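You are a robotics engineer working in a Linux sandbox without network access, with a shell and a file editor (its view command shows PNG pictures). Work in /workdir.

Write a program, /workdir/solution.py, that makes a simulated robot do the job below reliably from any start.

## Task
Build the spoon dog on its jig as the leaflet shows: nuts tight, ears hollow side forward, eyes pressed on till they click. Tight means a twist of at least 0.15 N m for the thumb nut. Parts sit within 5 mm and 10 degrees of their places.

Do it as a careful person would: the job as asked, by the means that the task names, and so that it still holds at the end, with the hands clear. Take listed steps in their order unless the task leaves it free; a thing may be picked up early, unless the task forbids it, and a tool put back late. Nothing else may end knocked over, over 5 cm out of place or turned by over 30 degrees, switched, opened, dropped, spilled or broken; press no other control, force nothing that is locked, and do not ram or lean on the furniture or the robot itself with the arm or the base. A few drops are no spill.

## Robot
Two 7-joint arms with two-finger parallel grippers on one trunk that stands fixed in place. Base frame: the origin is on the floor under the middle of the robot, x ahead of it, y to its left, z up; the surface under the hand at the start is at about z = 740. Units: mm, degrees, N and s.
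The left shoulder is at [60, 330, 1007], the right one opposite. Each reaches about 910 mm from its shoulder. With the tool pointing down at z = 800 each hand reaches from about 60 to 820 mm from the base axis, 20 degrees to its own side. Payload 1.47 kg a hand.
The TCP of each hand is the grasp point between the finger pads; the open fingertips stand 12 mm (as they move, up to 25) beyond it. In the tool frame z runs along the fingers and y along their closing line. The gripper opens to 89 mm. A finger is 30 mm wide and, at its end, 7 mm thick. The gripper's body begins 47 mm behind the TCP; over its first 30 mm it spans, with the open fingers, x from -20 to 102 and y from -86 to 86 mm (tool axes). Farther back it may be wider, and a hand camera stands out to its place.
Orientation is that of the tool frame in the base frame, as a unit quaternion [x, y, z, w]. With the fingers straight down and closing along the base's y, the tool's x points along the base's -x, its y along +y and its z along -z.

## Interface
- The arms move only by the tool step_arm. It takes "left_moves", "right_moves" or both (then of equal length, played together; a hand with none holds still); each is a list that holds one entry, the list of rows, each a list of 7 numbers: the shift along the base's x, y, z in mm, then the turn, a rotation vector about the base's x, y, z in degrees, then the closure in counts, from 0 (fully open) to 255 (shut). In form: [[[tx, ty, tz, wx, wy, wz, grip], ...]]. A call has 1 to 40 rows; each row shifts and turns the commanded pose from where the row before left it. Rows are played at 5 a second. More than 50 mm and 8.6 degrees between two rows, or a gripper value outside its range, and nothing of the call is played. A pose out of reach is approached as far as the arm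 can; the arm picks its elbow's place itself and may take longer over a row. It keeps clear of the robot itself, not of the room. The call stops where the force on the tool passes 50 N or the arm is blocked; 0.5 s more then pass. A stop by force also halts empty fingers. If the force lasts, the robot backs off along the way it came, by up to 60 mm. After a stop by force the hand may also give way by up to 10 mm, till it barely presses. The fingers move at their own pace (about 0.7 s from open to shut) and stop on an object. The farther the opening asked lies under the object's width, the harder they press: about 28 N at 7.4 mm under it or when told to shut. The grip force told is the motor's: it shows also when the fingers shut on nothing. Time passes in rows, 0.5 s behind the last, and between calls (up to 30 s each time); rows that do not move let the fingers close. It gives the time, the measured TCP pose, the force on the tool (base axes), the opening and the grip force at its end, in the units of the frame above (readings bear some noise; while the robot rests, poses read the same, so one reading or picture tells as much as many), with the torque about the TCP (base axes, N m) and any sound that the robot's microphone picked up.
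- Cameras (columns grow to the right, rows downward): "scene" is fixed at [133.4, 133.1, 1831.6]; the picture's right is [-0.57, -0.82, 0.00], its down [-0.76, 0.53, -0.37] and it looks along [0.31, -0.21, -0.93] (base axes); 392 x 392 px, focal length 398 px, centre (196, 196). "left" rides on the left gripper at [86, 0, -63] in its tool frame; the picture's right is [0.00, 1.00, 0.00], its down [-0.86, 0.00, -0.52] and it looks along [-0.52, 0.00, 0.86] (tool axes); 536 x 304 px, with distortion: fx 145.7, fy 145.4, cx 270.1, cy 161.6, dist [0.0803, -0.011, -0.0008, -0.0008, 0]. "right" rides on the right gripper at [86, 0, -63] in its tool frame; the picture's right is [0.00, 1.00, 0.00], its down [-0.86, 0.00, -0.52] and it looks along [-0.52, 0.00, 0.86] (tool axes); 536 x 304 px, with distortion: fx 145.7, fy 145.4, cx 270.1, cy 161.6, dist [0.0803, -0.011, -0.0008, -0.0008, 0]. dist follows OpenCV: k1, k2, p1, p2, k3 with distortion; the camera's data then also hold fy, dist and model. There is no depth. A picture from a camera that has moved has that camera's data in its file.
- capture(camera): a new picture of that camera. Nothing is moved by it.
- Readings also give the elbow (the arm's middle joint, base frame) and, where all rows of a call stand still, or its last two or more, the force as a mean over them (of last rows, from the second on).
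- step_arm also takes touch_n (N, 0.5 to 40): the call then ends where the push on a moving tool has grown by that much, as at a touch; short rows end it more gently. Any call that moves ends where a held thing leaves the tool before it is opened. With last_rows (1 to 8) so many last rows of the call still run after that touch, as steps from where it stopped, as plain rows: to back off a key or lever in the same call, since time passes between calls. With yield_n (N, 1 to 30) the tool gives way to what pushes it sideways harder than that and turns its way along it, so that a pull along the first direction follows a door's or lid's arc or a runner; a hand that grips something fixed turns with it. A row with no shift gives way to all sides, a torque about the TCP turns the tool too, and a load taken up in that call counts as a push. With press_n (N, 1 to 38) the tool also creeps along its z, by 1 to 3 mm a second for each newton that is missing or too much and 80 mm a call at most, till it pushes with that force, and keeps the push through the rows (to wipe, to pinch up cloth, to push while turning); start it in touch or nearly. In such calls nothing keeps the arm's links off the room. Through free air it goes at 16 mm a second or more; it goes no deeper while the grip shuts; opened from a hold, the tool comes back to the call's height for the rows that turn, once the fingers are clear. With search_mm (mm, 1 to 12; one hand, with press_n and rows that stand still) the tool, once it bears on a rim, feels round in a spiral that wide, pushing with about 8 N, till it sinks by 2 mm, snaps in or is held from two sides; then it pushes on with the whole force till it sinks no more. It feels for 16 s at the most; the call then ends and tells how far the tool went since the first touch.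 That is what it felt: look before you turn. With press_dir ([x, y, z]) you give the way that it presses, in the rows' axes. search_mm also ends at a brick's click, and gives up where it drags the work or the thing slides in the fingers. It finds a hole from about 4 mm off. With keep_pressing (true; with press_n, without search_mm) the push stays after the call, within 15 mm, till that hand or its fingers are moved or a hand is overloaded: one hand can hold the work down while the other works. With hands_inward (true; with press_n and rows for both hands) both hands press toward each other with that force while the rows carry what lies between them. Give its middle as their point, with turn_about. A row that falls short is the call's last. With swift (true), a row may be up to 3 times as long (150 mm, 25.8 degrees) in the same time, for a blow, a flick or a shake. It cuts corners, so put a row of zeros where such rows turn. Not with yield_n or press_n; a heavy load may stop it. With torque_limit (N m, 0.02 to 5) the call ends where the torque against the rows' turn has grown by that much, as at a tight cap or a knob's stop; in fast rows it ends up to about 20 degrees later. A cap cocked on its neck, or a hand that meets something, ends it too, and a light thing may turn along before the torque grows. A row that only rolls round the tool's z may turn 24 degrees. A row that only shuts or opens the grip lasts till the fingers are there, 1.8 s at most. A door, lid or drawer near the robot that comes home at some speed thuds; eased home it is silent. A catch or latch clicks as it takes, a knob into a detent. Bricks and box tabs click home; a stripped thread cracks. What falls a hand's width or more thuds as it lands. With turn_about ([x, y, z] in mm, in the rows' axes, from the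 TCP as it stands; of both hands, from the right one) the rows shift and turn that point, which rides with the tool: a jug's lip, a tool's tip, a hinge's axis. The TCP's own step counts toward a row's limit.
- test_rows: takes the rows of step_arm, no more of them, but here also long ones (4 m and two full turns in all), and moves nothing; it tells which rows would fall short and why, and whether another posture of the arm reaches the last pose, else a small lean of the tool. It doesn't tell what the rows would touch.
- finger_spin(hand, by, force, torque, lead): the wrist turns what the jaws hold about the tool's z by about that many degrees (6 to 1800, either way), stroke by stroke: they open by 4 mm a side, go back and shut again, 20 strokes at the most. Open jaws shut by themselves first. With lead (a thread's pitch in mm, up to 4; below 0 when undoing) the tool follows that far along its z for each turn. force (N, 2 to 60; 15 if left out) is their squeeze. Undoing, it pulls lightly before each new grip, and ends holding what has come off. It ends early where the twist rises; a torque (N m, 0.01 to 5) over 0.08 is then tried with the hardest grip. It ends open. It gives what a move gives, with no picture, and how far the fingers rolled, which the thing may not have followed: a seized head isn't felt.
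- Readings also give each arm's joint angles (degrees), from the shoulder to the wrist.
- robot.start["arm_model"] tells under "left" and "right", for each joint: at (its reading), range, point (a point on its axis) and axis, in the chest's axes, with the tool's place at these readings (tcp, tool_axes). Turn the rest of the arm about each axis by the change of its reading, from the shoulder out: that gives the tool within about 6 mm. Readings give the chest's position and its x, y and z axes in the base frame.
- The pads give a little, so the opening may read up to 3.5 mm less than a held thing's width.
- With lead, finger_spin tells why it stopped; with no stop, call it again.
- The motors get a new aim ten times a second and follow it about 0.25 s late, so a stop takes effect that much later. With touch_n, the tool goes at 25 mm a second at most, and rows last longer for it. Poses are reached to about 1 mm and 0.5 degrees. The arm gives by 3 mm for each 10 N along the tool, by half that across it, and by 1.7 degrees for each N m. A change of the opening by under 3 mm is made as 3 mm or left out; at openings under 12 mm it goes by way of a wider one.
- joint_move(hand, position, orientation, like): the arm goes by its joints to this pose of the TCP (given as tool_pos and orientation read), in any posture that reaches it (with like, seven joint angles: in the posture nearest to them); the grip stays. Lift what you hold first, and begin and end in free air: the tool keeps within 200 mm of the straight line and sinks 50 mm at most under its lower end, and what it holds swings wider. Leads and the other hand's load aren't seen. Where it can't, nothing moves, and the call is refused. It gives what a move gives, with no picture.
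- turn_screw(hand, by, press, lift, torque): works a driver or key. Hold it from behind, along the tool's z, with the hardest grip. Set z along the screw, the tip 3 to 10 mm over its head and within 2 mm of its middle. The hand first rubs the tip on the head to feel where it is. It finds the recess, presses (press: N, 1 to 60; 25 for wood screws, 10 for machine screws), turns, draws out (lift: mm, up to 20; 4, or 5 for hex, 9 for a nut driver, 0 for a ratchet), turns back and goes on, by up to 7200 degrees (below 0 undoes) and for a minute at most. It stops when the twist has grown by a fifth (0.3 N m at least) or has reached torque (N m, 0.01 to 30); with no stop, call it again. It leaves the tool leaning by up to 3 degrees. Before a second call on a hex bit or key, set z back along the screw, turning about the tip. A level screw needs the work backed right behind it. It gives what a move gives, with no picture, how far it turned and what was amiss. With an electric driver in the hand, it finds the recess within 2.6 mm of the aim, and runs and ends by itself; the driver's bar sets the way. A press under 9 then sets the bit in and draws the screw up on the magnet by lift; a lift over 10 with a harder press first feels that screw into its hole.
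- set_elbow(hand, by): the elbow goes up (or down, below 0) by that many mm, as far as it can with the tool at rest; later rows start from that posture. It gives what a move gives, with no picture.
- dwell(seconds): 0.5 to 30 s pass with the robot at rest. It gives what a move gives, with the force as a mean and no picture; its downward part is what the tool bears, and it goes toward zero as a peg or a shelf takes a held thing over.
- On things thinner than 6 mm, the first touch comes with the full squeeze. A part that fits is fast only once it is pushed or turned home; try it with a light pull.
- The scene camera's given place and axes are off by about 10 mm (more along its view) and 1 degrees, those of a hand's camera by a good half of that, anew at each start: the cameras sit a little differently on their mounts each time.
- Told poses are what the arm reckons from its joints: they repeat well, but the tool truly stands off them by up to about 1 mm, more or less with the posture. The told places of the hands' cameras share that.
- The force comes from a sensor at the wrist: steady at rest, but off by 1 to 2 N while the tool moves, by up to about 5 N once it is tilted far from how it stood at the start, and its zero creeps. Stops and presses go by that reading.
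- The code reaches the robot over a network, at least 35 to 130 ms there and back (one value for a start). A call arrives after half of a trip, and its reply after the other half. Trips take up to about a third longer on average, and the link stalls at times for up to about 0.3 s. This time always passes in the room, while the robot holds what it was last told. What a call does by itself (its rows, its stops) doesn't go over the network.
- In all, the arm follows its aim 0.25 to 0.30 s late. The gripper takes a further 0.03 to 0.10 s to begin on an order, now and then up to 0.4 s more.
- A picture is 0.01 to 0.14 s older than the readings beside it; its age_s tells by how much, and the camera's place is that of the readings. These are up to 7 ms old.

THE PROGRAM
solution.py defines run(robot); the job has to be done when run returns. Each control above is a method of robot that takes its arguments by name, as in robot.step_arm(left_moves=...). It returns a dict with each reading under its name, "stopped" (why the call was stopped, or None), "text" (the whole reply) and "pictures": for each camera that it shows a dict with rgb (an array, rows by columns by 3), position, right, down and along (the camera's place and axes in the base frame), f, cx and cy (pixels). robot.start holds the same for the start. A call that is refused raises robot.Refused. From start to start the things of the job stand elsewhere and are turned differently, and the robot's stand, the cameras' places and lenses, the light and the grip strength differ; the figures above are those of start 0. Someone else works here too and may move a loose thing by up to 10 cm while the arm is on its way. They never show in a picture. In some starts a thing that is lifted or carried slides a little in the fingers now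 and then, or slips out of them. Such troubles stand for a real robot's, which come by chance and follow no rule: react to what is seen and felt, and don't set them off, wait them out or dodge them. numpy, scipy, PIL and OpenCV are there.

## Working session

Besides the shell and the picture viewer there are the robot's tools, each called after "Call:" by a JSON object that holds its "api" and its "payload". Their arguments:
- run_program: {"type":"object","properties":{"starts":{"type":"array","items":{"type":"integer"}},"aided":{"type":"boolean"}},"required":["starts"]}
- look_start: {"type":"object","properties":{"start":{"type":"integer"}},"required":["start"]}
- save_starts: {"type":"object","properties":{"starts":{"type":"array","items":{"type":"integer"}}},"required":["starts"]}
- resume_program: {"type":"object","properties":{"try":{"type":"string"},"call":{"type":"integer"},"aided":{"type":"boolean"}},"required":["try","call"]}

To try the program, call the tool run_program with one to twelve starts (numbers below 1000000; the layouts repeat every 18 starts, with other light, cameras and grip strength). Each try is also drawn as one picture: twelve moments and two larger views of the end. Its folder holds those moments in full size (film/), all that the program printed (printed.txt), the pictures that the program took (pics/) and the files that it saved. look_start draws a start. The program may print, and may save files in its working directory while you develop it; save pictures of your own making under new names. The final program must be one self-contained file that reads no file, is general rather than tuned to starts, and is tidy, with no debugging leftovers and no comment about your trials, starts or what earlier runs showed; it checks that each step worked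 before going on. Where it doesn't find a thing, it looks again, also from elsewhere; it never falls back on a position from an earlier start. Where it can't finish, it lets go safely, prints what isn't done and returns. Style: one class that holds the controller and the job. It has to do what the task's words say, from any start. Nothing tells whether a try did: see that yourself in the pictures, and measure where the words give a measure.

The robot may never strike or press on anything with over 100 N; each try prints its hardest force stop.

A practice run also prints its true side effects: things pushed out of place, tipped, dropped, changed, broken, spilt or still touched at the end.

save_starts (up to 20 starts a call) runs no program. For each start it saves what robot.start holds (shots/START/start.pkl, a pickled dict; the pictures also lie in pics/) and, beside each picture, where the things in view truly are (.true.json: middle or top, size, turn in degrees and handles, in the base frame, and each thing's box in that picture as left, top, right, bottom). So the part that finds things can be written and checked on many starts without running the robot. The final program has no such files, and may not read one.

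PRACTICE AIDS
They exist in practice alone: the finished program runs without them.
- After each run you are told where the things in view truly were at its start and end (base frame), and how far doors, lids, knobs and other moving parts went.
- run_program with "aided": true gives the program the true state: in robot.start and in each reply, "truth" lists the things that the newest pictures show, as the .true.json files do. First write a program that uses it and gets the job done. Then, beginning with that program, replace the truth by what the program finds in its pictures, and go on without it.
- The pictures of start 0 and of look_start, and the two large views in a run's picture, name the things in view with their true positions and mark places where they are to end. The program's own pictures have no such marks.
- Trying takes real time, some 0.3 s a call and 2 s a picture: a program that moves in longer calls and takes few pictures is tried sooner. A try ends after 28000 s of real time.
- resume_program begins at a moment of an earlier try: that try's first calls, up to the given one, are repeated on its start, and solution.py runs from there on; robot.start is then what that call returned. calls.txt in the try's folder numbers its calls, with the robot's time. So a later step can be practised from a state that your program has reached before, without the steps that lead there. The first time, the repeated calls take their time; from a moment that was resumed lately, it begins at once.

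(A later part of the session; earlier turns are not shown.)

```bash
cd /workdir && wc src/*.py && ls runs | tail -20
```

```text
    78    253   2132 src/a_head.py
   103    607   4641 src/b_mesh.py
   177   1153   8609 src/c_hand.py
   207   1628  11416 src/d_models.py
   296   1896  15457 src/e_fit.py
   405   2599  20804 src/f_find.py
    96    685   5150 src/g_grasp.py
   394   2379  21349 src/h_robot.py
   185   1436  12434 src/i_plan.py
   364   2236  20373 src/j_job.py
  2305  14872 122365 total
012_start7
012_start9
013_start1
013_start16
014_start16
015_start0
015_start10
015_start2
015_start3
015_start4
015_start5
015_start7
015_start9
016_start3
017_start3
018_start3
019_start3
020_start16
020_start3
020_start7
```

```bash
cd /workdir && cat src/a_head.py src/d_models.py src/g_grasp.py
```

```text
"""Builds the spoon dog on its jig with both arms.

Parts are found and measured by fitting the edges of their models to the hand cameras' pictures.
Lengths are in mm and poses are 4 x 4 matrices. The dog's axes, which all part models share, have
x toward the tail, y to the dog's right and z up.
"""
import collections
import functools
import itertools
from types import SimpleNamespace

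import cv2
import numpy as np
from scipy.ndimage import gaussian_filter, map_coordinates, maximum_filter
from scipy.spatial import ConvexHull, cKDTree
from scipy.spatial.transform import Rotation, Slerp

HANDS = ("left", "right")
X, Y, Z = np.eye(3)
Record = type("Record", (SimpleNamespace,), {"__eq__": object.__eq__, "__ne__": object.__ne__, "__hash__": object.__hash__})


# ---------------------------------------------------------------- poses

def pose(rotation=np.eye(3), place=(0, 0, 0)):
    result = np.eye(4)
    result[:3, :3], result[:3, 3] = rotation, place
    return result


def shift(*place):
    return pose(place=np.ravel(place))


def turn(axis, degrees):
    return pose(Rotation.from_rotvec(np.radians(degrees) * unit(axis)).as_matrix())


def twist(step):
    """The pose of a shift and a rotation vector (radians)."""
    return pose(Rotation.from_rotvec(step[3:]).as_matrix(), step[:3])


def untwist(T):
    return np.concatenate([T[:3, 3], Rotation.from_matrix(T[:3, :3]).as_rotvec()])


def inv(T):
    return np.linalg.inv(T)


def apply(T, points):
    """Points under one pose, or under each of a stack of poses."""
    if T.ndim == 2:
        return points @ T[:3, :3].T + T[:3, 3]
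    return points @ T[:, :3, :3].transpose(0, 2, 1) + T[:, None, :3, 3]


def norm(vectors):
    return np.linalg.norm(vectors, axis=-1)


def unit(vectors):
    vectors = np.asarray(vectors, float)
    return vectors / (norm(vectors)[..., None] + 1e-12)


def angle(a, b):
    return np.degrees(np.arccos(np.clip((unit(a) * unit(b)).sum(-1), -1, 1)))


def turned(T):
    """How far a pose turns, in degrees."""
    return np.degrees(norm(untwist(T)[3:]))


def heading(T):
    return np.degrees(np.arctan2(T[1, 0], T[0, 0]))


# ---------------------------------------------------------------- the things

TABLE = 740.0
TABLE_TOP = ((-258.0, 335.0), (-488.0, 462.0))  # from the jig, in the base's axes
TALLEST_PART = 112.0
PLATE = ((-121.1, 147.2), (-64.5, 64.5))
FOOT_MARKS = [(x, y) for x in (-35.1, 75.0) for y in (-31.0, 31.0)]
SHOULDER, HIP, NECK = 0.0, 100.0, -54.0
POST_TOP = 87.4
STEEL, BRASS, BLACK = range(3)  # copper counts as brass
SPINS = [turn(Z, degrees) for degrees in range(0, 360, 15)]


def resting_poses(points, likes, leaning):
    """The poses in which a shape may come to lie on the plane z = 0: upright, then the lowest first."""
    hull = ConvexHull(points)
    corners, ups = points[hull.simplices] - points.mean(0), -hull.equations[:, :3]
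    heights, facets = -(ups * corners[:, 0]).sum(1), np.arange(len(ups))
    shares = -(np.linalg.pinv(corners.transpose(0, 2, 1)) @ ups[..., None])[..., 0]
    onto = np.where(shares.min(1) > -1e-6, facets, hull.neighbors[facets, shares.argmin(1)])
    for _ in range(10):
        onto = onto[onto]
    chance = np.abs(np.linalg.det(corners)) / norm(corners.mean(1)) ** 3
    chosen = [Z]
    for facet in sorted(set(onto), key=lambda facet: heights[facet]):
        like = likes[:, :3, :3] @ ups[facet]
        if angle(like[:, None], np.array(chosen)).min() > 13 \
                and chance[angle(like[:, None], ups[onto]).min(0) < 13].sum() > 0.02 * chance.sum():
            chosen.append(ups[facet])
    turns = [pose(Rotation.align_vectors(Z, up)[0].as_matrix()) for up in chosen[:7]] + list(leaning)
    return [shift(0, 0, -apply(T, points)[:, 2].min()) @ T for T in turns]


def make_kind(name, mesh, spacing=2.5, slab=None, grips=(), likes=(np.eye(4),), colour=STEEL, leaning=()):
    """What all things of one shape share. A slab is the extent of a level top that things may stand on;
    `likes` are the poses in which the shape looks the same."""
    points, likes = scatter(mesh, spacing), np.array(likes)
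    middle = (points.min(0) + points.max(0)) / 2
    radius = np.sqrt(((points - middle) ** 2).sum(1).mean())
    return Record(name=name, mesh=mesh, points=points[points[:, 2] > 1] if slab else points, middle=middle,
                  radius=radius, slab=slab, grips=grips, likes=likes, colour=colour,
                  rests=resting_poses(points, likes, leaning) if grips else [])


def make_thing(kind, T):
    return Record(**vars(kind), kind=kind, pose=T.copy(), placed=False, score=0.5)


def middle_of(thing):
    return apply(thing.pose, thing.middle)


def grip(start, end, closing, width, cost=0.0):
    """A line midway between two faces that the pads can close on."""
    return Record(line=np.linspace(start, end, 9), closing=unit(closing), width=width, cost=cost)


def chamfered_ring(outer, inner, z, chamfer=0.7):
    return lathe([(inner, z[0]), (outer, z[0]), (outer, z[1]), (inner + 2 * chamfer, z[1]), (inner, z[1] - chamfer)],
                 closed=True)


def chamfered_socket(outer, inner, z, x=0.0, y=0.0, chamfer=0.8):
    mouth = np.add(inner, 2 * chamfer)
    return block([(*inner, z[0]), (*outer, z[0]), (*outer, z[1]), (*mouth, z[1]), (*inner, z[1] - chamfer)], x, y, True)


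def jig_kind():
    marks = [paint(circle(48) * [35.1, 19.6, 0] + [x, y, 0]) for x, y in FOOT_MARKS]
    posts = [tube(14.9, 9.0, (0, POST_TOP), x) for x in (SHOULDER, HIP)] + [lathe([(11.8, 0), (11.8, 118.0)], -97.0)]
    guides = [lathe([(9, 0), (9, 3), (3, 7)], x, y) for x in (-31, 79) for y in (-58, 58)]
    guides += [block([(12, 18, 0), (12, 18, 3), (8, 13, 7)], x) for x in (-31, 79)]
    tabs = [box(ends, (-11, 11), (-12, -8)) for ends in ((-139, -121.3), (147.4, 165))]
    return make_kind("jig", join(box(*PLATE, (-12, 0)), *marks, *posts, *guides, *tabs), 3.0, PLATE)


def leaflet_kind():
    side = np.array([[-2, 0, 0], [158, 0, 256], [200, 0, 0]])
    return make_kind("leaflet", loft([side - 211 * Y, side + 211 * Y]), 9.0)


def spoon_board_kind():
    top = ((-137.0, 137.0), (-140.0, 140.0))
    rests = [box((63, 75), (-6, 6), (0, 16)), box((1.5, 10.5), (-12, 12), (0, 16)), box((0, 44), (-101, -89), (0, 20)),
             tube(15, 8, (0, 12), -1, 95), tube(15, 8, (0, 12), 99, 95), lathe([(10, 0), (10, 45)], -96, 95)]
    return make_kind("spoon board", join(box(*top, (-10, 0)), *rests), 3.0, top)


def fittings_board_kind():
    top = ((-130.0, 130.0), (-60.0, 60.0))
    rests = [socket((6, 9.5), (4, 7.5), (0, 11), x, 30) for x in (-100, -50, 0)]
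    rests += [box((x - 2.5, x + 2.5), (19, 41), (0, 6)) for x in (60, 105)]
    return make_kind("fittings board", join(box(*top, (-10, 0)), *rests), 2.5, top)


def spine_kind():
    neck = [(-47.6, 0, 36.6, 6.5), (-40.8, 0, 31.1, 4.3), (-35.5, 0, 17.3, 4.1), (-32.1, 0, 12.3, 4.0),
            (-24.2, 0, 5.7, 3.9), (-17.3, 0, 3.1, 4.4), (-5.9, 0, 3.0, 5.6)]
    back = [(6, 0, 2.7, 6.5), (28, 0, 1.4, 7.6), (50, 0, 0.9, 8.8), (73, 0, 1.5, 10.8), (95, 0, 2.9, 12.7),
            (128.2, 0, 3.2, 10.1)]
    stud = [(6.4, -9.9), (7.9, -9.1), (7.9, 0), (18, 0), (18, 6), (5.8, 6), (5.8, 25.3), (5.6, 36), (3.6, 37)]
    mesh = join(moved(shift(-95.3, 0, 42) @ turn(X, 180), bowl(70.8, 41.0, 11.4)), strip(neck, 2.6), strip(back, 2.4),
                lathe(stud, SHOULDER), lathe(stud, HIP), lathe([(17, 36), (17, 42)], NECK),
                block([(6.1, 6.1, 42), (6.1, 6.1, 56.7)], NECK), lathe([(5.6, 56.7), (5.6, 66.2), (3.6, 67.2)], NECK),
                chamfered_socket((6.5, 10.1), (3.7, 8.2), (5, 17.7), 122.0))
    grips = [grip((x - 12, 0, 1.2), (x + 12, 0, 1.2), way, width, abs(x - 50) / 40)
             for x, across in ((28, 7.6), (50, 8.8), (72, 10.8)) for way, width in ((Y, across), (Z, 2.8))]
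    grips += [grip((x, 0, 8), (x, 0, 24), way, 5.8, cost) for x, cost in ((SHOULDER, 2.0), (HIP, 4.0)) for way in (X, Y)]
    grips += [grip((NECK, 0, 44), (NECK, 0, 56), way, 6.1, 2.5) for way in (X, Y)]
    grips += [grip((-96, 0, 41.5), (-82, 0, 41.5), Y, 41.0, 4.0)]
    return make_kind("spine", mesh, grips=grips, leaning=[turn(X, roll) for roll in (-95, -55, -30, 30, 55, 95)])


def leg_kind(hind, left):
    top = 110.0 if left else 102.0
    if hind:
        stem = [(10, 30.8, 1.8, 5.3), (23.3, 28.3, 22.8, 4.4), (7.6, 25.2, 50.5, 6.8), (-9.9, 22.5, 73.9, 11.4),
                (-0.9, 20.5, 93.3, 13.5), (0.1, 19.6, top - 0.4, 11.3)]
    else:
        stem = [(-1.9, 30.6, 2.4, 6.0), (5.7, 29.6, 11.2, 3.7), (2.7, 25.4, 48.5, 6.3), (0, 20.7, 90.5, 13.4),
                (0.1, 19.7, top - 0.4, 10.9)]
    foot = -24.6 if hind else -35.0
    mesh = join(moved(shift(foot, 31, 0), bowl(69.6, 40.0, 10.0)), strip(stem, 2.0),
                chamfered_ring(15.7, 6.9, (top - 8, top)), box((-2, 2), (7.5, 14.8), (top - 6.7, top - 1.1)))
    side = np.array([1, -1 if left else 1, 1])
    grips = [grip((0, 0, top - 7.5), (0, 0, top - 0.5), turn(Z, degrees)[:3, 0], 15.7, abs(degrees) / 40)
             for degrees in range(-45, 46, 15)]
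    lower, upper = (np.array(stem[at][:3]) * side for at in ((1, 3) if hind else (2, 3)))
    for share in (0.35, 0.7):
        ends = [lower + (upper - lower) * (share + off) for off in (-0.15, 0.15)]
        grips.append(grip(*ends, np.cross(upper - lower, Y), 2.4, 2.5))
    grips.append(grip(side * (foot, 31, 1), side * (foot + 12, 31, 1), Y, 40.0, 4.0))
    name = f"{'left' if left else 'right'} {'hind' if hind else 'front'} leg"
    return make_kind(name, moved(np.diag([*side, 1.0]), mesh), grips=grips)


def spacer_kind():
    mesh = lathe([(7.8, 0), (18.2, 0), (18.2, 6), (7.8, 6), (7, 5.5), (7, 0.5)], closed=True)
    likes = SPINS + [spin @ shift(0, 0, 6) @ turn(X, 180) for spin in SPINS]
    return make_kind("spacer", mesh, 1.5, grips=[grip((0, 0, 0.5), (0, 0, 5.5), X, 18.0)], likes=likes)


def nut_kind():
    mesh = lathe([(7, 0), (13.9, 0), (13.9, 9), (23.2, 9), (23.2, 17), (21.1, 18), (7, 18)], closed=True)
    grips = [grip((0, 0, 9.5), (0, 0, 17), X, 23.0), grip((0, 0, 0.5), (0, 0, 8.5), X, 14.0, 0.5)]
    return make_kind("nut", mesh, 1.8, grips=grips, likes=SPINS, colour=BRASS)


def tail_kind():
    stations = [(0, 0, 0, 6.0), (0.2, 0, 16, 6.0), (1.7, 0, 25.3, 4.2), (9.3, 0, 36.1, 5.3), (14.9, 0, 44.2, 7.1),
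                (20.6, 0, 54.5, 11.4), (23.7, 0, 63.2, 13.6), (24.7, 0, 73.5, 13.7), (23.7, 0, 83.6, 6.1)]
    grips = [grip((24.2, 0, 65), (24.2, 0, 81), X, 2.6), grip((23.7, 0, 63), (24.7, 0, 74), Y, 13.7, 1.0),
             grip((0, 0, 4), (0, 0, 18), X, 2.2, 2.0), grip((7, 0, 33), (17, 0, 48), (0.82, 0, -0.57), 2.4, 2.0)]
    return make_kind("tail", strip(stations, 2.0), 1.8, grips=grips)


def tongue_kind():
    mesh = join(moved(shift(-96.7, 0, 3.7) @ turn(X, 180), bowl(35.6, 21.9, 5.0)),
                chamfered_socket((12.7, 12.7), (6.8, 6.8), (0, 6.8)),
                strip([(-81, 0, 2.5, 4.8), (-45, 0, 1.9, 4.8), (-6, 0, 1.2, 5.4)], 1.8))
    grips = [grip((-5.5, 0, 2), (5.5, 0, 5), Y, 12.7)]
    grips += [grip((x - 10, 0, 1.8), (x + 10, 0, 1.8), way, width, cost)
              for x, cost in ((-25, 1.5), (-60, 3.0)) for way, width in ((Y, 5.0), (Z, 2.0))]
    return make_kind("tongue", mesh, 1.8, grips=grips, colour=BRASS)


EYE_PINS = [(-47.5, side * 8.4, 7.7) for side in (-1, 1)]
EAR_SOCKETS = [(-25.8, side * 15.3, 16.2) for side in (-1, 1)]


def skull_kind():
    pins = [lathe([(7.9, 2), (7.9, z), (3.9, z), (3.9, 11.5), (2.5, 12.2)], x, y) for x, y, z in EYE_PINS]
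    sockets = [chamfered_socket((6.2, 10.1), (3.8, 8.0), (-3.4, z), x, y, 0.9) for x, y, z in EAR_SOCKETS]
    mesh = join(moved(shift(-43.5, 0, -4.7), bowl(71.3, 42.6, 11.8)), *pins, *sockets,
                chamfered_socket((12.7, 12.7), (6.9, 6.9), (0, 8.1)), box((-17.5, -6.3), (-3.2, 3.2), (2.0, 4.4)),
                lathe([(5, -3), (9.6, -0.7), (9.6, 2.9), (3.9, 5.5)], -76.2))
    grips = [grip((-4, 0, 1.5), (5.5, 0, 6.5), Y, 12.7), grip((-52, 0, -4), (-36, 0, -4), Y, 42.6, 2.5)]
    return make_kind("skull", mesh, 2.0, grips=grips)


def eye_kind():
    dome = [(11.6 * np.cos(rise), 7.2 + 5.9 * np.sin(rise)) for rise in np.radians([0, 20, 40, 60, 80])]
    return make_kind("eye", lathe([(11.5, 0), *dome]), 1.3, grips=[grip((0, 0, 1), (0, 0, 7.5), X, 11.6)], likes=SPINS,
                     colour=BLACK)


def ear_kind():
    mesh = join(moved(shift(-1.6, 0, 36.1) @ turn(Y, 90), bowl(41.8, 25.8, 7.2, wall=0.8)),
                box((-1.1, 1.1), (-3.1, 3.1), (0, 17.1)))
    grips = [grip((1.9, 0, 33), (1.9, 0, 43), X, 7.0), grip((-1.2, 0, 29), (-1.2, 0, 37), Y, 26.0, 2.0),
             grip((0, 0, 2), (0, 0, 13), X, 2.2, 3.0)]
    return make_kind("ear", mesh, 1.6, grips=grips)


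JIG, LEAFLET, SPOON_BOARD, FITTINGS_BOARD = jig_kind(), leaflet_kind(), spoon_board_kind(), fittings_board_kind()
SPINE, SPACER, NUT, TAIL, TONGUE = spine_kind(), spacer_kind(), nut_kind(), tail_kind(), tongue_kind()
SKULL, EYE, EAR = skull_kind(), eye_kind(), ear_kind()
LEGS = {(hind, left): leg_kind(hind, left) for left in (False, True) for hind in (False, True)}
STEADY = (NUT, EYE, SPACER, *LEGS.values())  # the parts that stand upright on a broad base

# Where the boards' rests hold their parts.
RESTS = [(SPOON_BOARD, TONGUE, shift(70, 0, 16) @ turn(Y, -0.5)), (SPOON_BOARD, SKULL, shift(65.5, -95, 23)),
         (FITTINGS_BOARD, TAIL, shift(-0.7, 30, 2.5) @ turn(Y, 6))]
RESTS += [(FITTINGS_BOARD, EAR, shift(x - 0.4, 30, 2.3) @ turn(Y, 5.7)) for x in (-100, -50)]
RESTS += [(FITTINGS_BOARD, SPACER, shift(x, 30, 6.3)) for x in (60, 105)]


# ---------------------------------------------------------------- grasps and the leaflet's steps

NUT_TORQUE, PITCH = 0.25, 1.0


def opening(width):
    """The gap with which the fingers come to a thing and leave it."""
    return round(max(width + 8, 14))


def thinned(points, spacing):
    cells = np.int64(np.floor(points / spacing)) @ [1 << 40, 1 << 20, 1]
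    return points[np.unique(cells, return_index=True)[1]]


def around(points, place):
    """The points near a place, the sparser the farther off they are."""
    far = norm(points - place)
    return np.concatenate([points[far < 45], thinned(points[(far >= 45) & (far < 90)], 5.0),
                           thinned(points[(far >= 90) & (far < 420)], 11.0)])


def grasps_at(site, flips):
    """Tool poses that put the pads on a grip site, and how poor a hold each gives."""
    centre, tools, costs = site.line.mean(0), [], []
    level = X if abs(site.closing[2]) > 0.99 else unit(np.cross(site.closing, Z))
    for closing, degrees in itertools.product((site.closing, -site.closing)[:flips], range(0, 360, 15)):
        way = turn(closing, degrees)[:3, :3] @ level
        axes = np.column_stack([np.cross(closing, way), closing, way])
        x, _, z = ((site.line - centre) @ axes).T
        tips = np.unique(np.round(z.max() * np.array([0.3, 0.7, 1, 1, 1, 1]) + [0, 0, 0.5, 3, 6, 12]))
        for tip, side in itertools.product(tips, (0, -7, 7, -11.5, 11.5, -17, 17)):
            inset = np.minimum(15 - np.abs(x - side), tip - z)
            if (inset > 0.3).mean() > 0.45:
                tools.append(pose(axes, centre) @ shift(side, 0, tip - finger_tip(site.width)))
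                costs.append(site.cost + 3 * (inset <= 0.3).mean() + (side / 16) ** 2 + tip / 30
                             + (max(0, 5 - inset[inset > 0.3].mean()) / 2.5) ** 2)
    return np.array(tools), np.array(costs)


@functools.lru_cache(maxsize=None)
def grasps_of(kind):
    """All grasps of a kind, in its own axes, in which nothing but the pads touches it."""
    parts = []
    for site in kind.grips:
        tools, cost = grasps_at(site, 1 if len(kind.likes) > 1 else 2)
        points = around(kind.points, site.line.mean(0))
        clear = hand_clearance(tools, site.width + 4, points, 2.0)
        tools, cost = tools[clear > 0.9], (cost + 1.5 * (2 - clear))[clear > 0.9]
        free = np.min([hand_clearance(tools @ shift(0, 0, -back), opening(site.width), points, 2.0)
                       for back in (0, 12, 26)], 0) > 1.5
        parts.append((tools[free], cost[free], np.full(free.sum(), site.width),
                      np.tile(site.line.mean(0), (free.sum(), 1))))
    return Record(**dict(zip(("tool", "cost", "width", "centre"), map(np.concatenate, zip(*parts)))))


def along_axis(grasps):
    """Which grasps hold a nut by its knurl so that the wrist's roll turns it."""
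    return (grasps.tool[:, 2, 2] < -0.997) & (norm(grasps.centre[:, :2] - apply(grasps.tool, 22 * Z[None])[:, 0, :2]) < 3) \
        & (grasps.width > 20)


def likeliest_hole(tries, play):
    """Where a hole with that much play most likely is, after tries (x, y, height) that came down on its rim."""
    if not len(tries):
        return np.zeros(2)
    spots = np.stack(np.meshgrid(*[np.linspace(-4.5, 4.5, 37) * play] * 2), -1).reshape(-1, 2)
    far = norm(spots[:, None] - tries[:, :2])
    rim = tries[:, 2] - 0.6 * far.clip(None, play + 1.8)
    cost = 0.5 * (norm(spots) / (1.0 + play)) ** 2 + 0.5 * len(tries) * rim.var(1) / 0.5 ** 2
    return spots[(cost - np.log(1.02 - np.exp(-0.5 * (far / play) ** 4)).sum(1)).argmin()]


def make_step(name, kind, support, seat, entry, play, finish="rest"):
    """A part's seat on its support, how far it goes from where the two first overlap, and by how much it may
    miss the way in. Within `inside` of its seat it has surely found that way."""
    return Record(name=name, kind=kind, support=support, seat=shift(seat), entry=entry, play=play, finish=finish,
                  inside=7.5 if finish == "screw" else entry - 3.8, thing=None)


def leaflet_steps():
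    studs = (("shoulder", SHOULDER), ("hip", HIP))
    steps = [make_step("spine", SPINE, JIG, (0, 0, POST_TOP), 10.0, 0.8)]
    steps += [make_step(kind.name, kind, SPINE, (HIP if hind else SHOULDER, 0, -POST_TOP), 22.5 if left else 30.5, 1.3)
              for (hind, left), kind in LEGS.items()]
    steps += [make_step(f"{name} spacer", SPACER, SPINE, (x, 0, 22.4), 14.6, 1.3) for name, x in studs]
    steps += [make_step(f"{name} nut", NUT, SPINE, (x, 0, 28.4), 8.6, 1.2, "screw") for name, x in studs]
    steps += [make_step("tail", TAIL, SPINE, (122, 0, 5.7), 12.0, 0.8),
              make_step("tongue", TONGUE, SPINE, (NECK, 0, 42), 25.2, 1.3),
              make_step("skull", SKULL, SPINE, (NECK, 0, 48.8), 18.4, 1.3),
              make_step("neck nut", NUT, SPINE, (NECK, 0, 56.9), 10.3, 1.2, "screw")]
    steps += [make_step(f"{side} eye", EYE, SKULL, pin, 4.0, 0.6, "click") for side, pin in zip(HANDS, EYE_PINS)]
    steps += [make_step(f"{side} ear", EAR, SKULL, (x, y, z - 12), 12.0, 0.8) for side, (x, y, z) in zip(HANDS, EAR_SOCKETS)]
    return steps
```

```bash
cd /workdir && cat src/h_robot.py
```

```text
# ---------------------------------------------------------------- the controller and the job

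class Trouble(Exception):
    """A step didn't go as planned."""


class Lost(Trouble):
    """A thing isn't where it was thought to be."""

    def __init__(self, thing, message):
        super().__init__(message)
        self.thing = thing


def facing(place, yaw=0.0, lean=0.0):
    """A tool pose with the fingers down, leaning that far away from the camera's side."""
    return shift(place) @ turn(Z, yaw) @ turn(Y, 180 - lean)


def other(hand):
    return HANDS[hand == "left"]


class SpoonDog:
    def __init__(self, robot):
        self.robot = robot
        self.readings = dict(robot.start)
        self.arms = {hand: make_arm(robot.start["arm_model"][hand], robot.start["chest position"]) for hand in HANDS}
        self.mounts = {hand: MOUNT.copy() for hand in HANDS}
        self.grip = {hand: 0.0 for hand in HANDS}
        self.held = {hand: None for hand in HANDS}
        self.things = []
        self.steps = leaflet_steps()
        self.jig = None
        self.sounds = []
        self.lost_at = None
        self.shunned = collections.defaultdict(float)
        self.unexplored = TALLEST_PART

    # ------------------------------------------------------------ readings and single calls

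    def tool(self, hand):
        rotation = Rotation.from_quat(self.readings[hand + "_orientation"]).as_matrix()
        return pose(rotation, self.readings[hand + "_tool_pos"])

    def joints(self, hand):
        return np.array(self.readings[hand + "_joint angles"], float)

    def gap(self, hand):
        return float(self.readings[hand + "_finger_gap"])

    def call(self, control, **arguments):
        try:
            reply = getattr(self.robot, control)(**arguments)
        except self.robot.Refused as refusal:
            raise Trouble(f"{control} was refused: {refusal}") from refusal
        if "left_tool_pos" in reply or "right_tool_pos" in reply:
            self.readings.update(reply)
            for hand, thing in self.held.items():
                if thing:
                    thing.pose = self.tool(hand) @ thing.in_hand
        if reply.get("heard"):
            self.sounds.append(str(reply["heard"]))
            self.note("heard", reply["heard"])
        return reply

    def play(self, hand, rows, **options):
        """Plays rows with one hand and tells why they were stopped, if they were."""
        for first in range(0, len(rows), 40):
            stopped = self.call("step_arm", **{hand + "_moves": [rows[first:first + 40]]}, **options)["stopped"]
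            if stopped and self.held[hand] and "left the tool" in stopped:
                thing, self.held[hand] = self.held[hand], None
                raise Lost(thing, f"the {thing.name} slipped out of the fingers")
            if stopped:
                return stopped
        return None

    def still(self, hand, count=1):
        return [[0.0] * 6 + [self.grip[hand]]] * count

    def line(self, hand, *tools, stride=25.0, rest=1):
        """Moves the tool straight through the poses."""
        for way in (tools, tools[-1:]):
            stopped = self.play(hand, rows_along([self.tool(hand), *way], self.grip[hand], stride) + self.still(hand, rest))
            miss = inv(tools[-1]) @ self.tool(hand)
            if stopped or norm(miss[:3, 3]) > 25 or turned(miss) > 8:
                break
            if norm(miss[:3, 3]) < 2 + stride / 6 and turned(miss) < 3:
                return
        raise Trouble(f"the {hand} hand didn't get where it was sent: {stopped or 'it fell short'}")

    def set_gap(self, hand, gap):
        if self.grip[hand] != counts(gap):
            self.grip[hand] = counts(gap)
            self.play(hand, self.still(hand))

    def picture(self, hand):
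        shot = self.call("capture", camera=hand)["pictures"][hand]
        picture = make_picture(shot, hand, round(self.gap(hand), 1), self.mounts)
        if self.held[hand]:
            picture.load = apply(self.held[hand].in_hand, self.held[hand].mesh.faces)
        return picture

    def feel(self, hand, target, force, stride=2.0, **options):
        """Moves the tool slowly to a pose and tells whether it met something on the way."""
        rows = rows_along([self.tool(hand), target], self.grip[hand], stride) + self.still(hand)
        return bool(self.play(hand, rows, touch_n=force, **options))

    # ------------------------------------------------------------ keeping clear

    def above_floor(self, tools, points):
        """For each tool pose, how far points that ride with the tool stay from the floor and the wall."""
        heights = tools[:, 2, :3] @ points.T + tools[:, 2, 3:]
        least = heights.min(1) - TABLE - self.unexplored
        if self.jig:
            wall = self.jig.pose[0, 3] + TABLE_TOP[0][1]
            least = np.minimum(least, wall - (tools[:, 0, :3] @ points.T + tools[:, 0, 3:]).max(1))
        rows, columns = np.nonzero((heights < TABLE + 40) & (least > 0)[:, None])
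        low = (tools[rows, :3, :3] @ points[columns, :, None])[..., 0] + tools[rows, :3, 3]
        np.minimum.at(least, rows, low[:, 2] - floor_under(low, self.things))
        return least

    def obstacles(self, hand, skip=None, with_other=True):
        """Points on all that a hand has to keep clear of."""
        points = [apply(thing.pose, thing.points) for thing in self.things if thing not in (skip, self.held[hand])]
        if with_other:
            points.append(apply(self.tool(other(hand)), hand_points(round(self.gap(other(hand))))))
        return np.concatenate(points + [TRUNK])

    def room(self, tools, gap, points):
        """For each tool pose, how far the hand stays from the floor, which it may graze, and from the points."""
        clear = self.above_floor(tools, hand_points(round(gap))) + 1.0
        free = clear > 0
        clear[free] = np.minimum(clear[free], hand_clearance(tools[free], gap, points))
        return clear

    def load_room(self, hand, tools, points):
        """For each tool pose, how far what the hand holds stays from the floor and from the points."""
        if not self.held[hand]:
            return np.full(len(tools), np.inf)
        load = apply(self.held[hand].in_hand, thinned(self.held[hand].points, 4.0))
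        nearest = cKDTree(points).query(apply(tools, load), distance_upper_bound=30)[0].min(1)
        return np.minimum(nearest, self.above_floor(tools, load))

    def tool_room(self, hand, tools):
        """For each tool pose, how far the hand as it is, and what it holds, stay from all else."""
        points = self.obstacles(hand)
        near = cKDTree(tools[:, :3, 3]).query(points, distance_upper_bound=300)[0]
        points = np.concatenate([points[near < 60], thinned(points[(near >= 60) & (near < 300)], 6.0), TRUNK[:1]])
        return np.minimum(self.room(tools, self.gap(hand), points), self.load_room(hand, tools, points))

    def arm_room(self, hand, joints, points):
        """For each posture, how far the arm's links stay from the table and the points."""
        middles, radii = link_balls(self.arms[hand], joints)
        distance = np.minimum(cKDTree(points).query(middles, distance_upper_bound=130)[0], middles[..., 2] - TABLE)
        return (distance - radii).min(1)

    def between_arms(self, hand, joints, their_joints):
        """For postures of both arms, how far the links of one stay from the links of the other."""
        middles, radii = link_balls(self.arms[hand], joints)
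        theirs = link_balls(self.arms[other(hand)], their_joints)[0]
        return (norm(middles[:, :, None] - theirs[:, None]) - radii - radii[:, None]).min((1, 2))

    def path_room(self, hand, joints):
        """How far the arm, the hand and what it holds stay from all else along a path of postures."""
        tools, theirs = forward(self.arms[hand], joints)[0], self.joints(other(hand))[None]
        links = np.minimum(self.arm_room(hand, joints, thinned(self.obstacles(hand), 10.0)),
                           self.between_arms(hand, joints, theirs))
        middles, radii = link_balls(self.arms[other(hand)], theirs)
        to_hand = hand_distance(apply(inv(tools), middles[0]).reshape(-1, 3), self.gap(hand)).reshape(len(tools), -1)
        return np.minimum(self.tool_room(hand, tools), np.minimum(links, (to_hand - radii).min(1)) + 12)

    def posture_cost(self, hand, tools, points):
        """How awkward each tool pose is for the arm; infinite out of reach or with a link at the points."""
        if not len(tools):
            return np.zeros(0), np.zeros((0, 7))
        joints, awkward = inverse(self.arms[hand], tools)
        return np.where(self.arm_room(hand, joints, points) > 0, awkward, np.inf), joints

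    # ------------------------------------------------------------ longer moves

    def lifted(self, hand, joints, height):
        """A posture with the tool about that much higher, drawn in toward the shoulder."""
        if not height:
            return joints
        arm = self.arms[hand]
        tool = forward(arm, joints[None])[0]
        inward = (arm.point[0] - tool[0, :3, 3]) * [1, 1, 0]
        tool[0, :3, 3] += height * (Z + unit(inward) * np.clip((norm(inward) - 450) / 300, 0, 0.7))
        result = inverse(arm, tool, joints, 10)[0][0]
        result[6] = joints[6]
        return result

    def route(self, hand, goal):
        """A clear path of postures to the goal; over anything that may stand on the table if it leads far."""
        arm, start, best = self.arms[hand], self.joints(hand), (-np.inf, None)
        ends = forward(arm, np.array([start, goal]))[0]
        lowest = [apply(T, self.riding_points(hand))[:, 2].min() for T in ends]
        rises = [(0, 0), (0, 50), (50, 50), (50, 120), (120, 50), (120, 120), (200, 200), (280, 280)]
        if norm((ends[0] - ends[1])[:2, 3]) > 130:
            rises.insert(0, np.maximum(0, TABLE + TALLEST_PART + 20 - np.array(lowest)))
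        for back, (first, last) in itertools.product((0, 70), rises):
            out, before = (inverse(arm, (T @ shift(0, 0, -back))[None], joints, 8)[0][0] if back else joints
                           for T, joints in zip(ends, (start, goal)))
            stops = [start, out, self.lifted(hand, out, first), self.lifted(hand, before, last), before, goal]
            steps = [int((np.abs(b - a) * [3, 3, 2, 2, 1.3, 1.3, 0.8]).max() / 3) + 1 for a, b in zip(stops, stops[1:])]
            path = np.vstack([np.linspace(a, b, count + 1) for a, b, count in zip(stops, stops[1:], steps)])
            clear = self.path_room(hand, path)
            along = np.concatenate([[0], np.cumsum(norm(np.diff(forward(arm, path)[0][:, :3, 3], axis=0)))])
            wanted = np.minimum(20, np.minimum(clear[0] + 0.15 * along, clear[-1] + 0.15 * (along[-1] - along)))
            spare = (clear - wanted).min()
            if spare > -1.5:
                return path
            if spare > best[0] and clear.min() > min(4, clear[0] - 1, clear[-1] - 1):
                best = (spare, path)
        if best[1] is None:
            raise Trouble(f"no clear way for the {hand} hand")
        return best[1]

    def riding_points(self, hand):
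        """Points on a hand and on what it holds, in the tool's axes."""
        points, thing = hand_points(round(self.gap(hand))), self.held[hand]
        return np.concatenate([points, apply(thing.in_hand, thing.points)]) if thing else points

    def travel(self, hand, target, rest=1):
        """Takes the tool to a pose by a clear way."""
        arm = self.arms[hand]
        goal, awkward = inverse(arm, target[None])
        if not np.isfinite(awkward[0]):
            raise Trouble(f"out of the {hand} hand's reach")
        tools = forward(arm, self.route(hand, goal[0]))[0]
        off_start, off_end = self.tool(hand)[:3, 3] - tools[0, :3, 3], target[:3, 3] - tools[-1, :3, 3]
        tools[:, :3, 3] += np.linspace(off_start, off_end, len(tools))
        self.line(hand, *tools[1:-1], target, stride=30.0 if self.held[hand] else 42.0, rest=rest)

    def park(self, hand):
        """Takes a hand out of the other's way."""
        if np.abs(self.joints(hand) - REST_POSTURE)[:6].max() > 25:
            joints = np.append(REST_POSTURE[:6], self.joints(hand)[6].clip(-120, 120))
            self.travel(hand, forward(self.arms[hand], joints[None])[0][0], 0)

    # ------------------------------------------------------------ looking about

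    def look_at(self, hand, target, wish, distance, yaw=None, margin=20.0):
        """A picture of a point, from about that far and as nearly from the wished direction as can be."""
        tools = [facing((0, 0, 0), around, lean) @ turn(Z, roll) for around in range(0, 360, 20)
                 for lean, roll in ((0, 0), (-20, 0), (20, 0), (-40, 0), (40, 0), (-60, 0), (25, 90), (25, -90))]
        sights = [(turn(X, tilt)[:3, 2] * distance * farther, tilt, farther)
                  for tilt in (0, 14, 28) for farther in (1.0, 1.25, 1.6, 2.2)]
        tools = np.array([T @ shift(-apply(MOUNT, sight)) for T in tools for sight, _, _ in sights])
        tools[:, :3, 3] += target
        cost = np.tile([(tilt / 30) ** 2 + 4 * (farther - 1) for _, tilt, farther in sights], len(tools) // len(sights))
        cost += (angle((tools @ MOUNT)[:, :3, 3] - target, wish) / 15) ** 2
        if yaw is not None:
            cost += (angle(tools[:, :3, 0] * [1, 1, 0], facing((0, 0, 0), yaw)[:3, 0]) / 40) ** 2
        points = thinned(self.obstacles(hand, with_other=False), 8.0)
        for group in np.array_split(np.argsort(cost), 12):
            group = group[self.tool_room(hand, tools[group]) >= margin]
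            awkward, joints = self.posture_cost(hand, tools[group], points)
            total = cost[group] + awkward + (np.abs(joints - self.joints(hand)) * [1, 1, 1, 1, 1, 1, 0.6]).max(1) / 60
            if np.isfinite(total).any():
                self.travel(hand, tools[group[total.argmin()]], 2)
                return self.picture(hand)
        raise Trouble(f"the {hand} hand can't look at {np.round(target)}")

    def find_the_jig(self):
        """Finds the jig and the leaflet from high above, and the cameras' rough places on the hands."""
        pictures = []
        for spots in ([(370, 40, -10), (440, 170, 10), (380, 320, 35)], [(520, 150, 60), (300, 100, 0)]):
            for hand, side in zip(HANDS, (1, -1)):
                self.park(other(hand))
                for x, y, yaw in spots:
                    self.travel(hand, facing((x, side * y + 50, 1070), side * yaw))
                    pictures.append(self.picture(hand))
                self.mounts[hand] = mount_by_fingers([picture for picture in pictures if picture.hand == hand])
            found = find_jig(pictures)
            if found is not None:
                self.jig = make_thing(JIG, found)
                self.things += [self.jig, make_thing(LEAFLET, find_leaflet(pictures, self.jig))]
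                return pictures
        raise Trouble("the jig isn't to be seen")

    def calibrate_cameras(self, pictures):
        """Looks at the jig from several sides with each hand and fits the cameras' poses."""
        for hand, side in zip(HANDS[::-1], (-1, 1)):
            self.park(other(hand))
            for wish, yaw, gap in (((-0.5, 0.6, 1), 50, OPEN), ((-0.7, -0.5, 1), 110, 50), ((0.1, -0.1, 1), 190, 20),
                                   ((0, 0.5, 1), 270, OPEN)):
                self.set_gap(hand, gap)
                pictures.append(self.look_at(hand, middle_of(self.jig) - 40 * Z, np.multiply(wish, [1, side, 1]), 235,
                                             side * yaw, 25.0))
        poses = []
        for hand in HANDS:
            own = [picture for picture in pictures if picture.hand == hand]
            jig = make_thing(JIG, self.jig.pose)
            fit(own[-4:], jig, np.array([6, 6, 4, 0.3, 0.3, 1.5]))
            score = calibrate(own, jig, np.array([4, 4, 1.5, 0.1, 0.1, 1]))
            self.note("calibration", hand, score, untwist(inv(MOUNT) @ self.mounts[hand]) * [1, 1, 1, 57.3, 57.3, 57.3], jig.pose[:3, 3], heading(jig.pose))
            if score < 0.3:
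                raise Trouble(f"the {hand} camera's pictures don't fit the jig")
            poses.append(jig.pose)
        self.jig.pose = poses[0] @ twist(untwist(inv(poses[0]) @ poses[1]) / 2)

    def survey(self, spots, distance=260, wish=Z - 0.15 * X):
        """Pictures of the table from above each of the spots."""
        pictures = []
        for hand in sorted(HANDS, key=lambda hand: -np.abs(self.joints(hand) - REST_POSTURE)[:6].max()):
            shoulders = np.array([self.arms[each].point[0] for each in (hand, other(hand))])
            for spot in spots:
                if norm(shoulders - spot).argmin() == 0:
                    self.park(other(hand))
                    try:
                        pictures.append(self.look_at(hand, spot, wish, distance))
                    except Trouble as trouble:
                        self.note("survey", trouble)
        return pictures

    def table_spots(self):
        offsets = [(-150, 380), (30, 380), (200, 360), (0, 190), (-160, 190), (-160, 0), (-160, -190), (0, -190),
                   (190, -270), (190, -400), (20, -380), (-150, -380)]
        return [self.jig.pose[:3, 3] + (x, y - 13, -12) for x, y in offsets]

    def find(self, kind):
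        return next((thing for thing in self.things if thing.kind is kind), None)

    def missing(self):
        """The kinds of the parts that the job needs and whose places aren't known."""
        kinds = [step.kind for step in self.steps]
        for thing in self.things:
            if thing.kind in kinds:
                kinds.remove(thing.kind)
        return kinds

    def forget_absent(self, pictures):
        """Drops the loose things that the pictures should show and don't."""
        for thing in list(self.things):
            close = [picture for picture in nearest_pictures(pictures, thing, 4)
                     if norm(camera(picture)[:3, 3] - middle_of(thing)) < 400]
            if thing.kind not in (JIG, LEAFLET) and not thing.placed and thing not in self.held.values() and len(close) > 1:
                others = [each for each in self.things if each is not thing]
                seen = make_thing(thing.kind, thing.pose)
                score = fit(close, seen, np.array([1.5, 1.5, 0.5, 0.2, 0.2, 1.0]), others)
                if score < 0.6 * thing.score and seen.marks > 12:
                    self.note("absent", thing.name, score, thing.score)
                    self.things.remove(thing)

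    def take_stock(self, pictures, least):
        """Finds in the pictures the boards and parts whose places aren't known. Returns the doubtful finds."""
        self.forget_absent(pictures)
        for kind in (SPOON_BOARD, FITTINGS_BOARD):
            if not self.find(kind):
                boards = [thing for thing in self.things if thing.slab]
                self.things += filter(None, [find_board(pictures, kind, self.jig, boards)])
        for board, kind, rest in RESTS:
            if kind in self.missing() and self.find(board):
                thing = make_thing(kind, self.find(board).pose @ rest)
                if all(norm(middle_of(thing) - middle_of(each)) > 15 for each in self.things if each.kind is kind):
                    thing.score = fit(nearest_pictures(pictures, thing, 4), thing, np.array([1, 1, 0.5, 1, 1, 1]), self.things)
                    self.things += [thing] * (thing.score > 0.33)
        (x0, x1), (y0, y1) = TABLE_TOP
        doubtful = []
        for black, height in ((False, TALLEST_PART + 4), (True, 35)):
            kinds = [kind for kind in self.missing() if (kind.colour == BLACK) == black]
            if kinds:
                corner = self.jig.pose[:3, 3] * [1, 1, 0] + TABLE * Z
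                found, others = find_parts(pictures, self.jig, self.things, kinds, corner + (x0 - 8, y0 - 8, -2),
                                           corner + (x1, y1 + 8, height), least)
                self.things += found
                doubtful += others
                self.note("found", [(thing.name, round(thing.score, 2), middle_of(thing).round()) for thing in found])
        return [thing for thing in doubtful if thing.kind in self.missing()]

    def search(self, kinds, pictures=()):
        """Looks for what is missing till these kinds are found: where a thing was last lost, then all over the
        table, then closer."""
        pictures, doubtful, near, self.lost_at = list(pictures), [], self.lost_at, None
        for stage in range(near is None, 4):
            if stage == 0:
                pictures += self.survey([near * [1, 1, 0] + (x, y, TABLE) for x, y in ((-70, -70), (60, -60), (60, 60), (-70, 70))], 230)
            elif stage == 1:
                self.unexplored = TALLEST_PART
                pictures += self.survey(self.table_spots())
            else:
                for wish in ((-0.7, 0.5, 1), (-0.2, -0.8, 1), (0.3, 0.3, 1)):
                    pictures += self.survey([middle_of(thing) for thing in doubtful[:3]], 130, wish)
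            doubtful = self.take_stock(pictures, 0.4 if stage < 3 else 0.27)
            self.unexplored = 0.0
            if not set(kinds) & set(self.missing()):
                return

    def note(self, *words):
        pass
```

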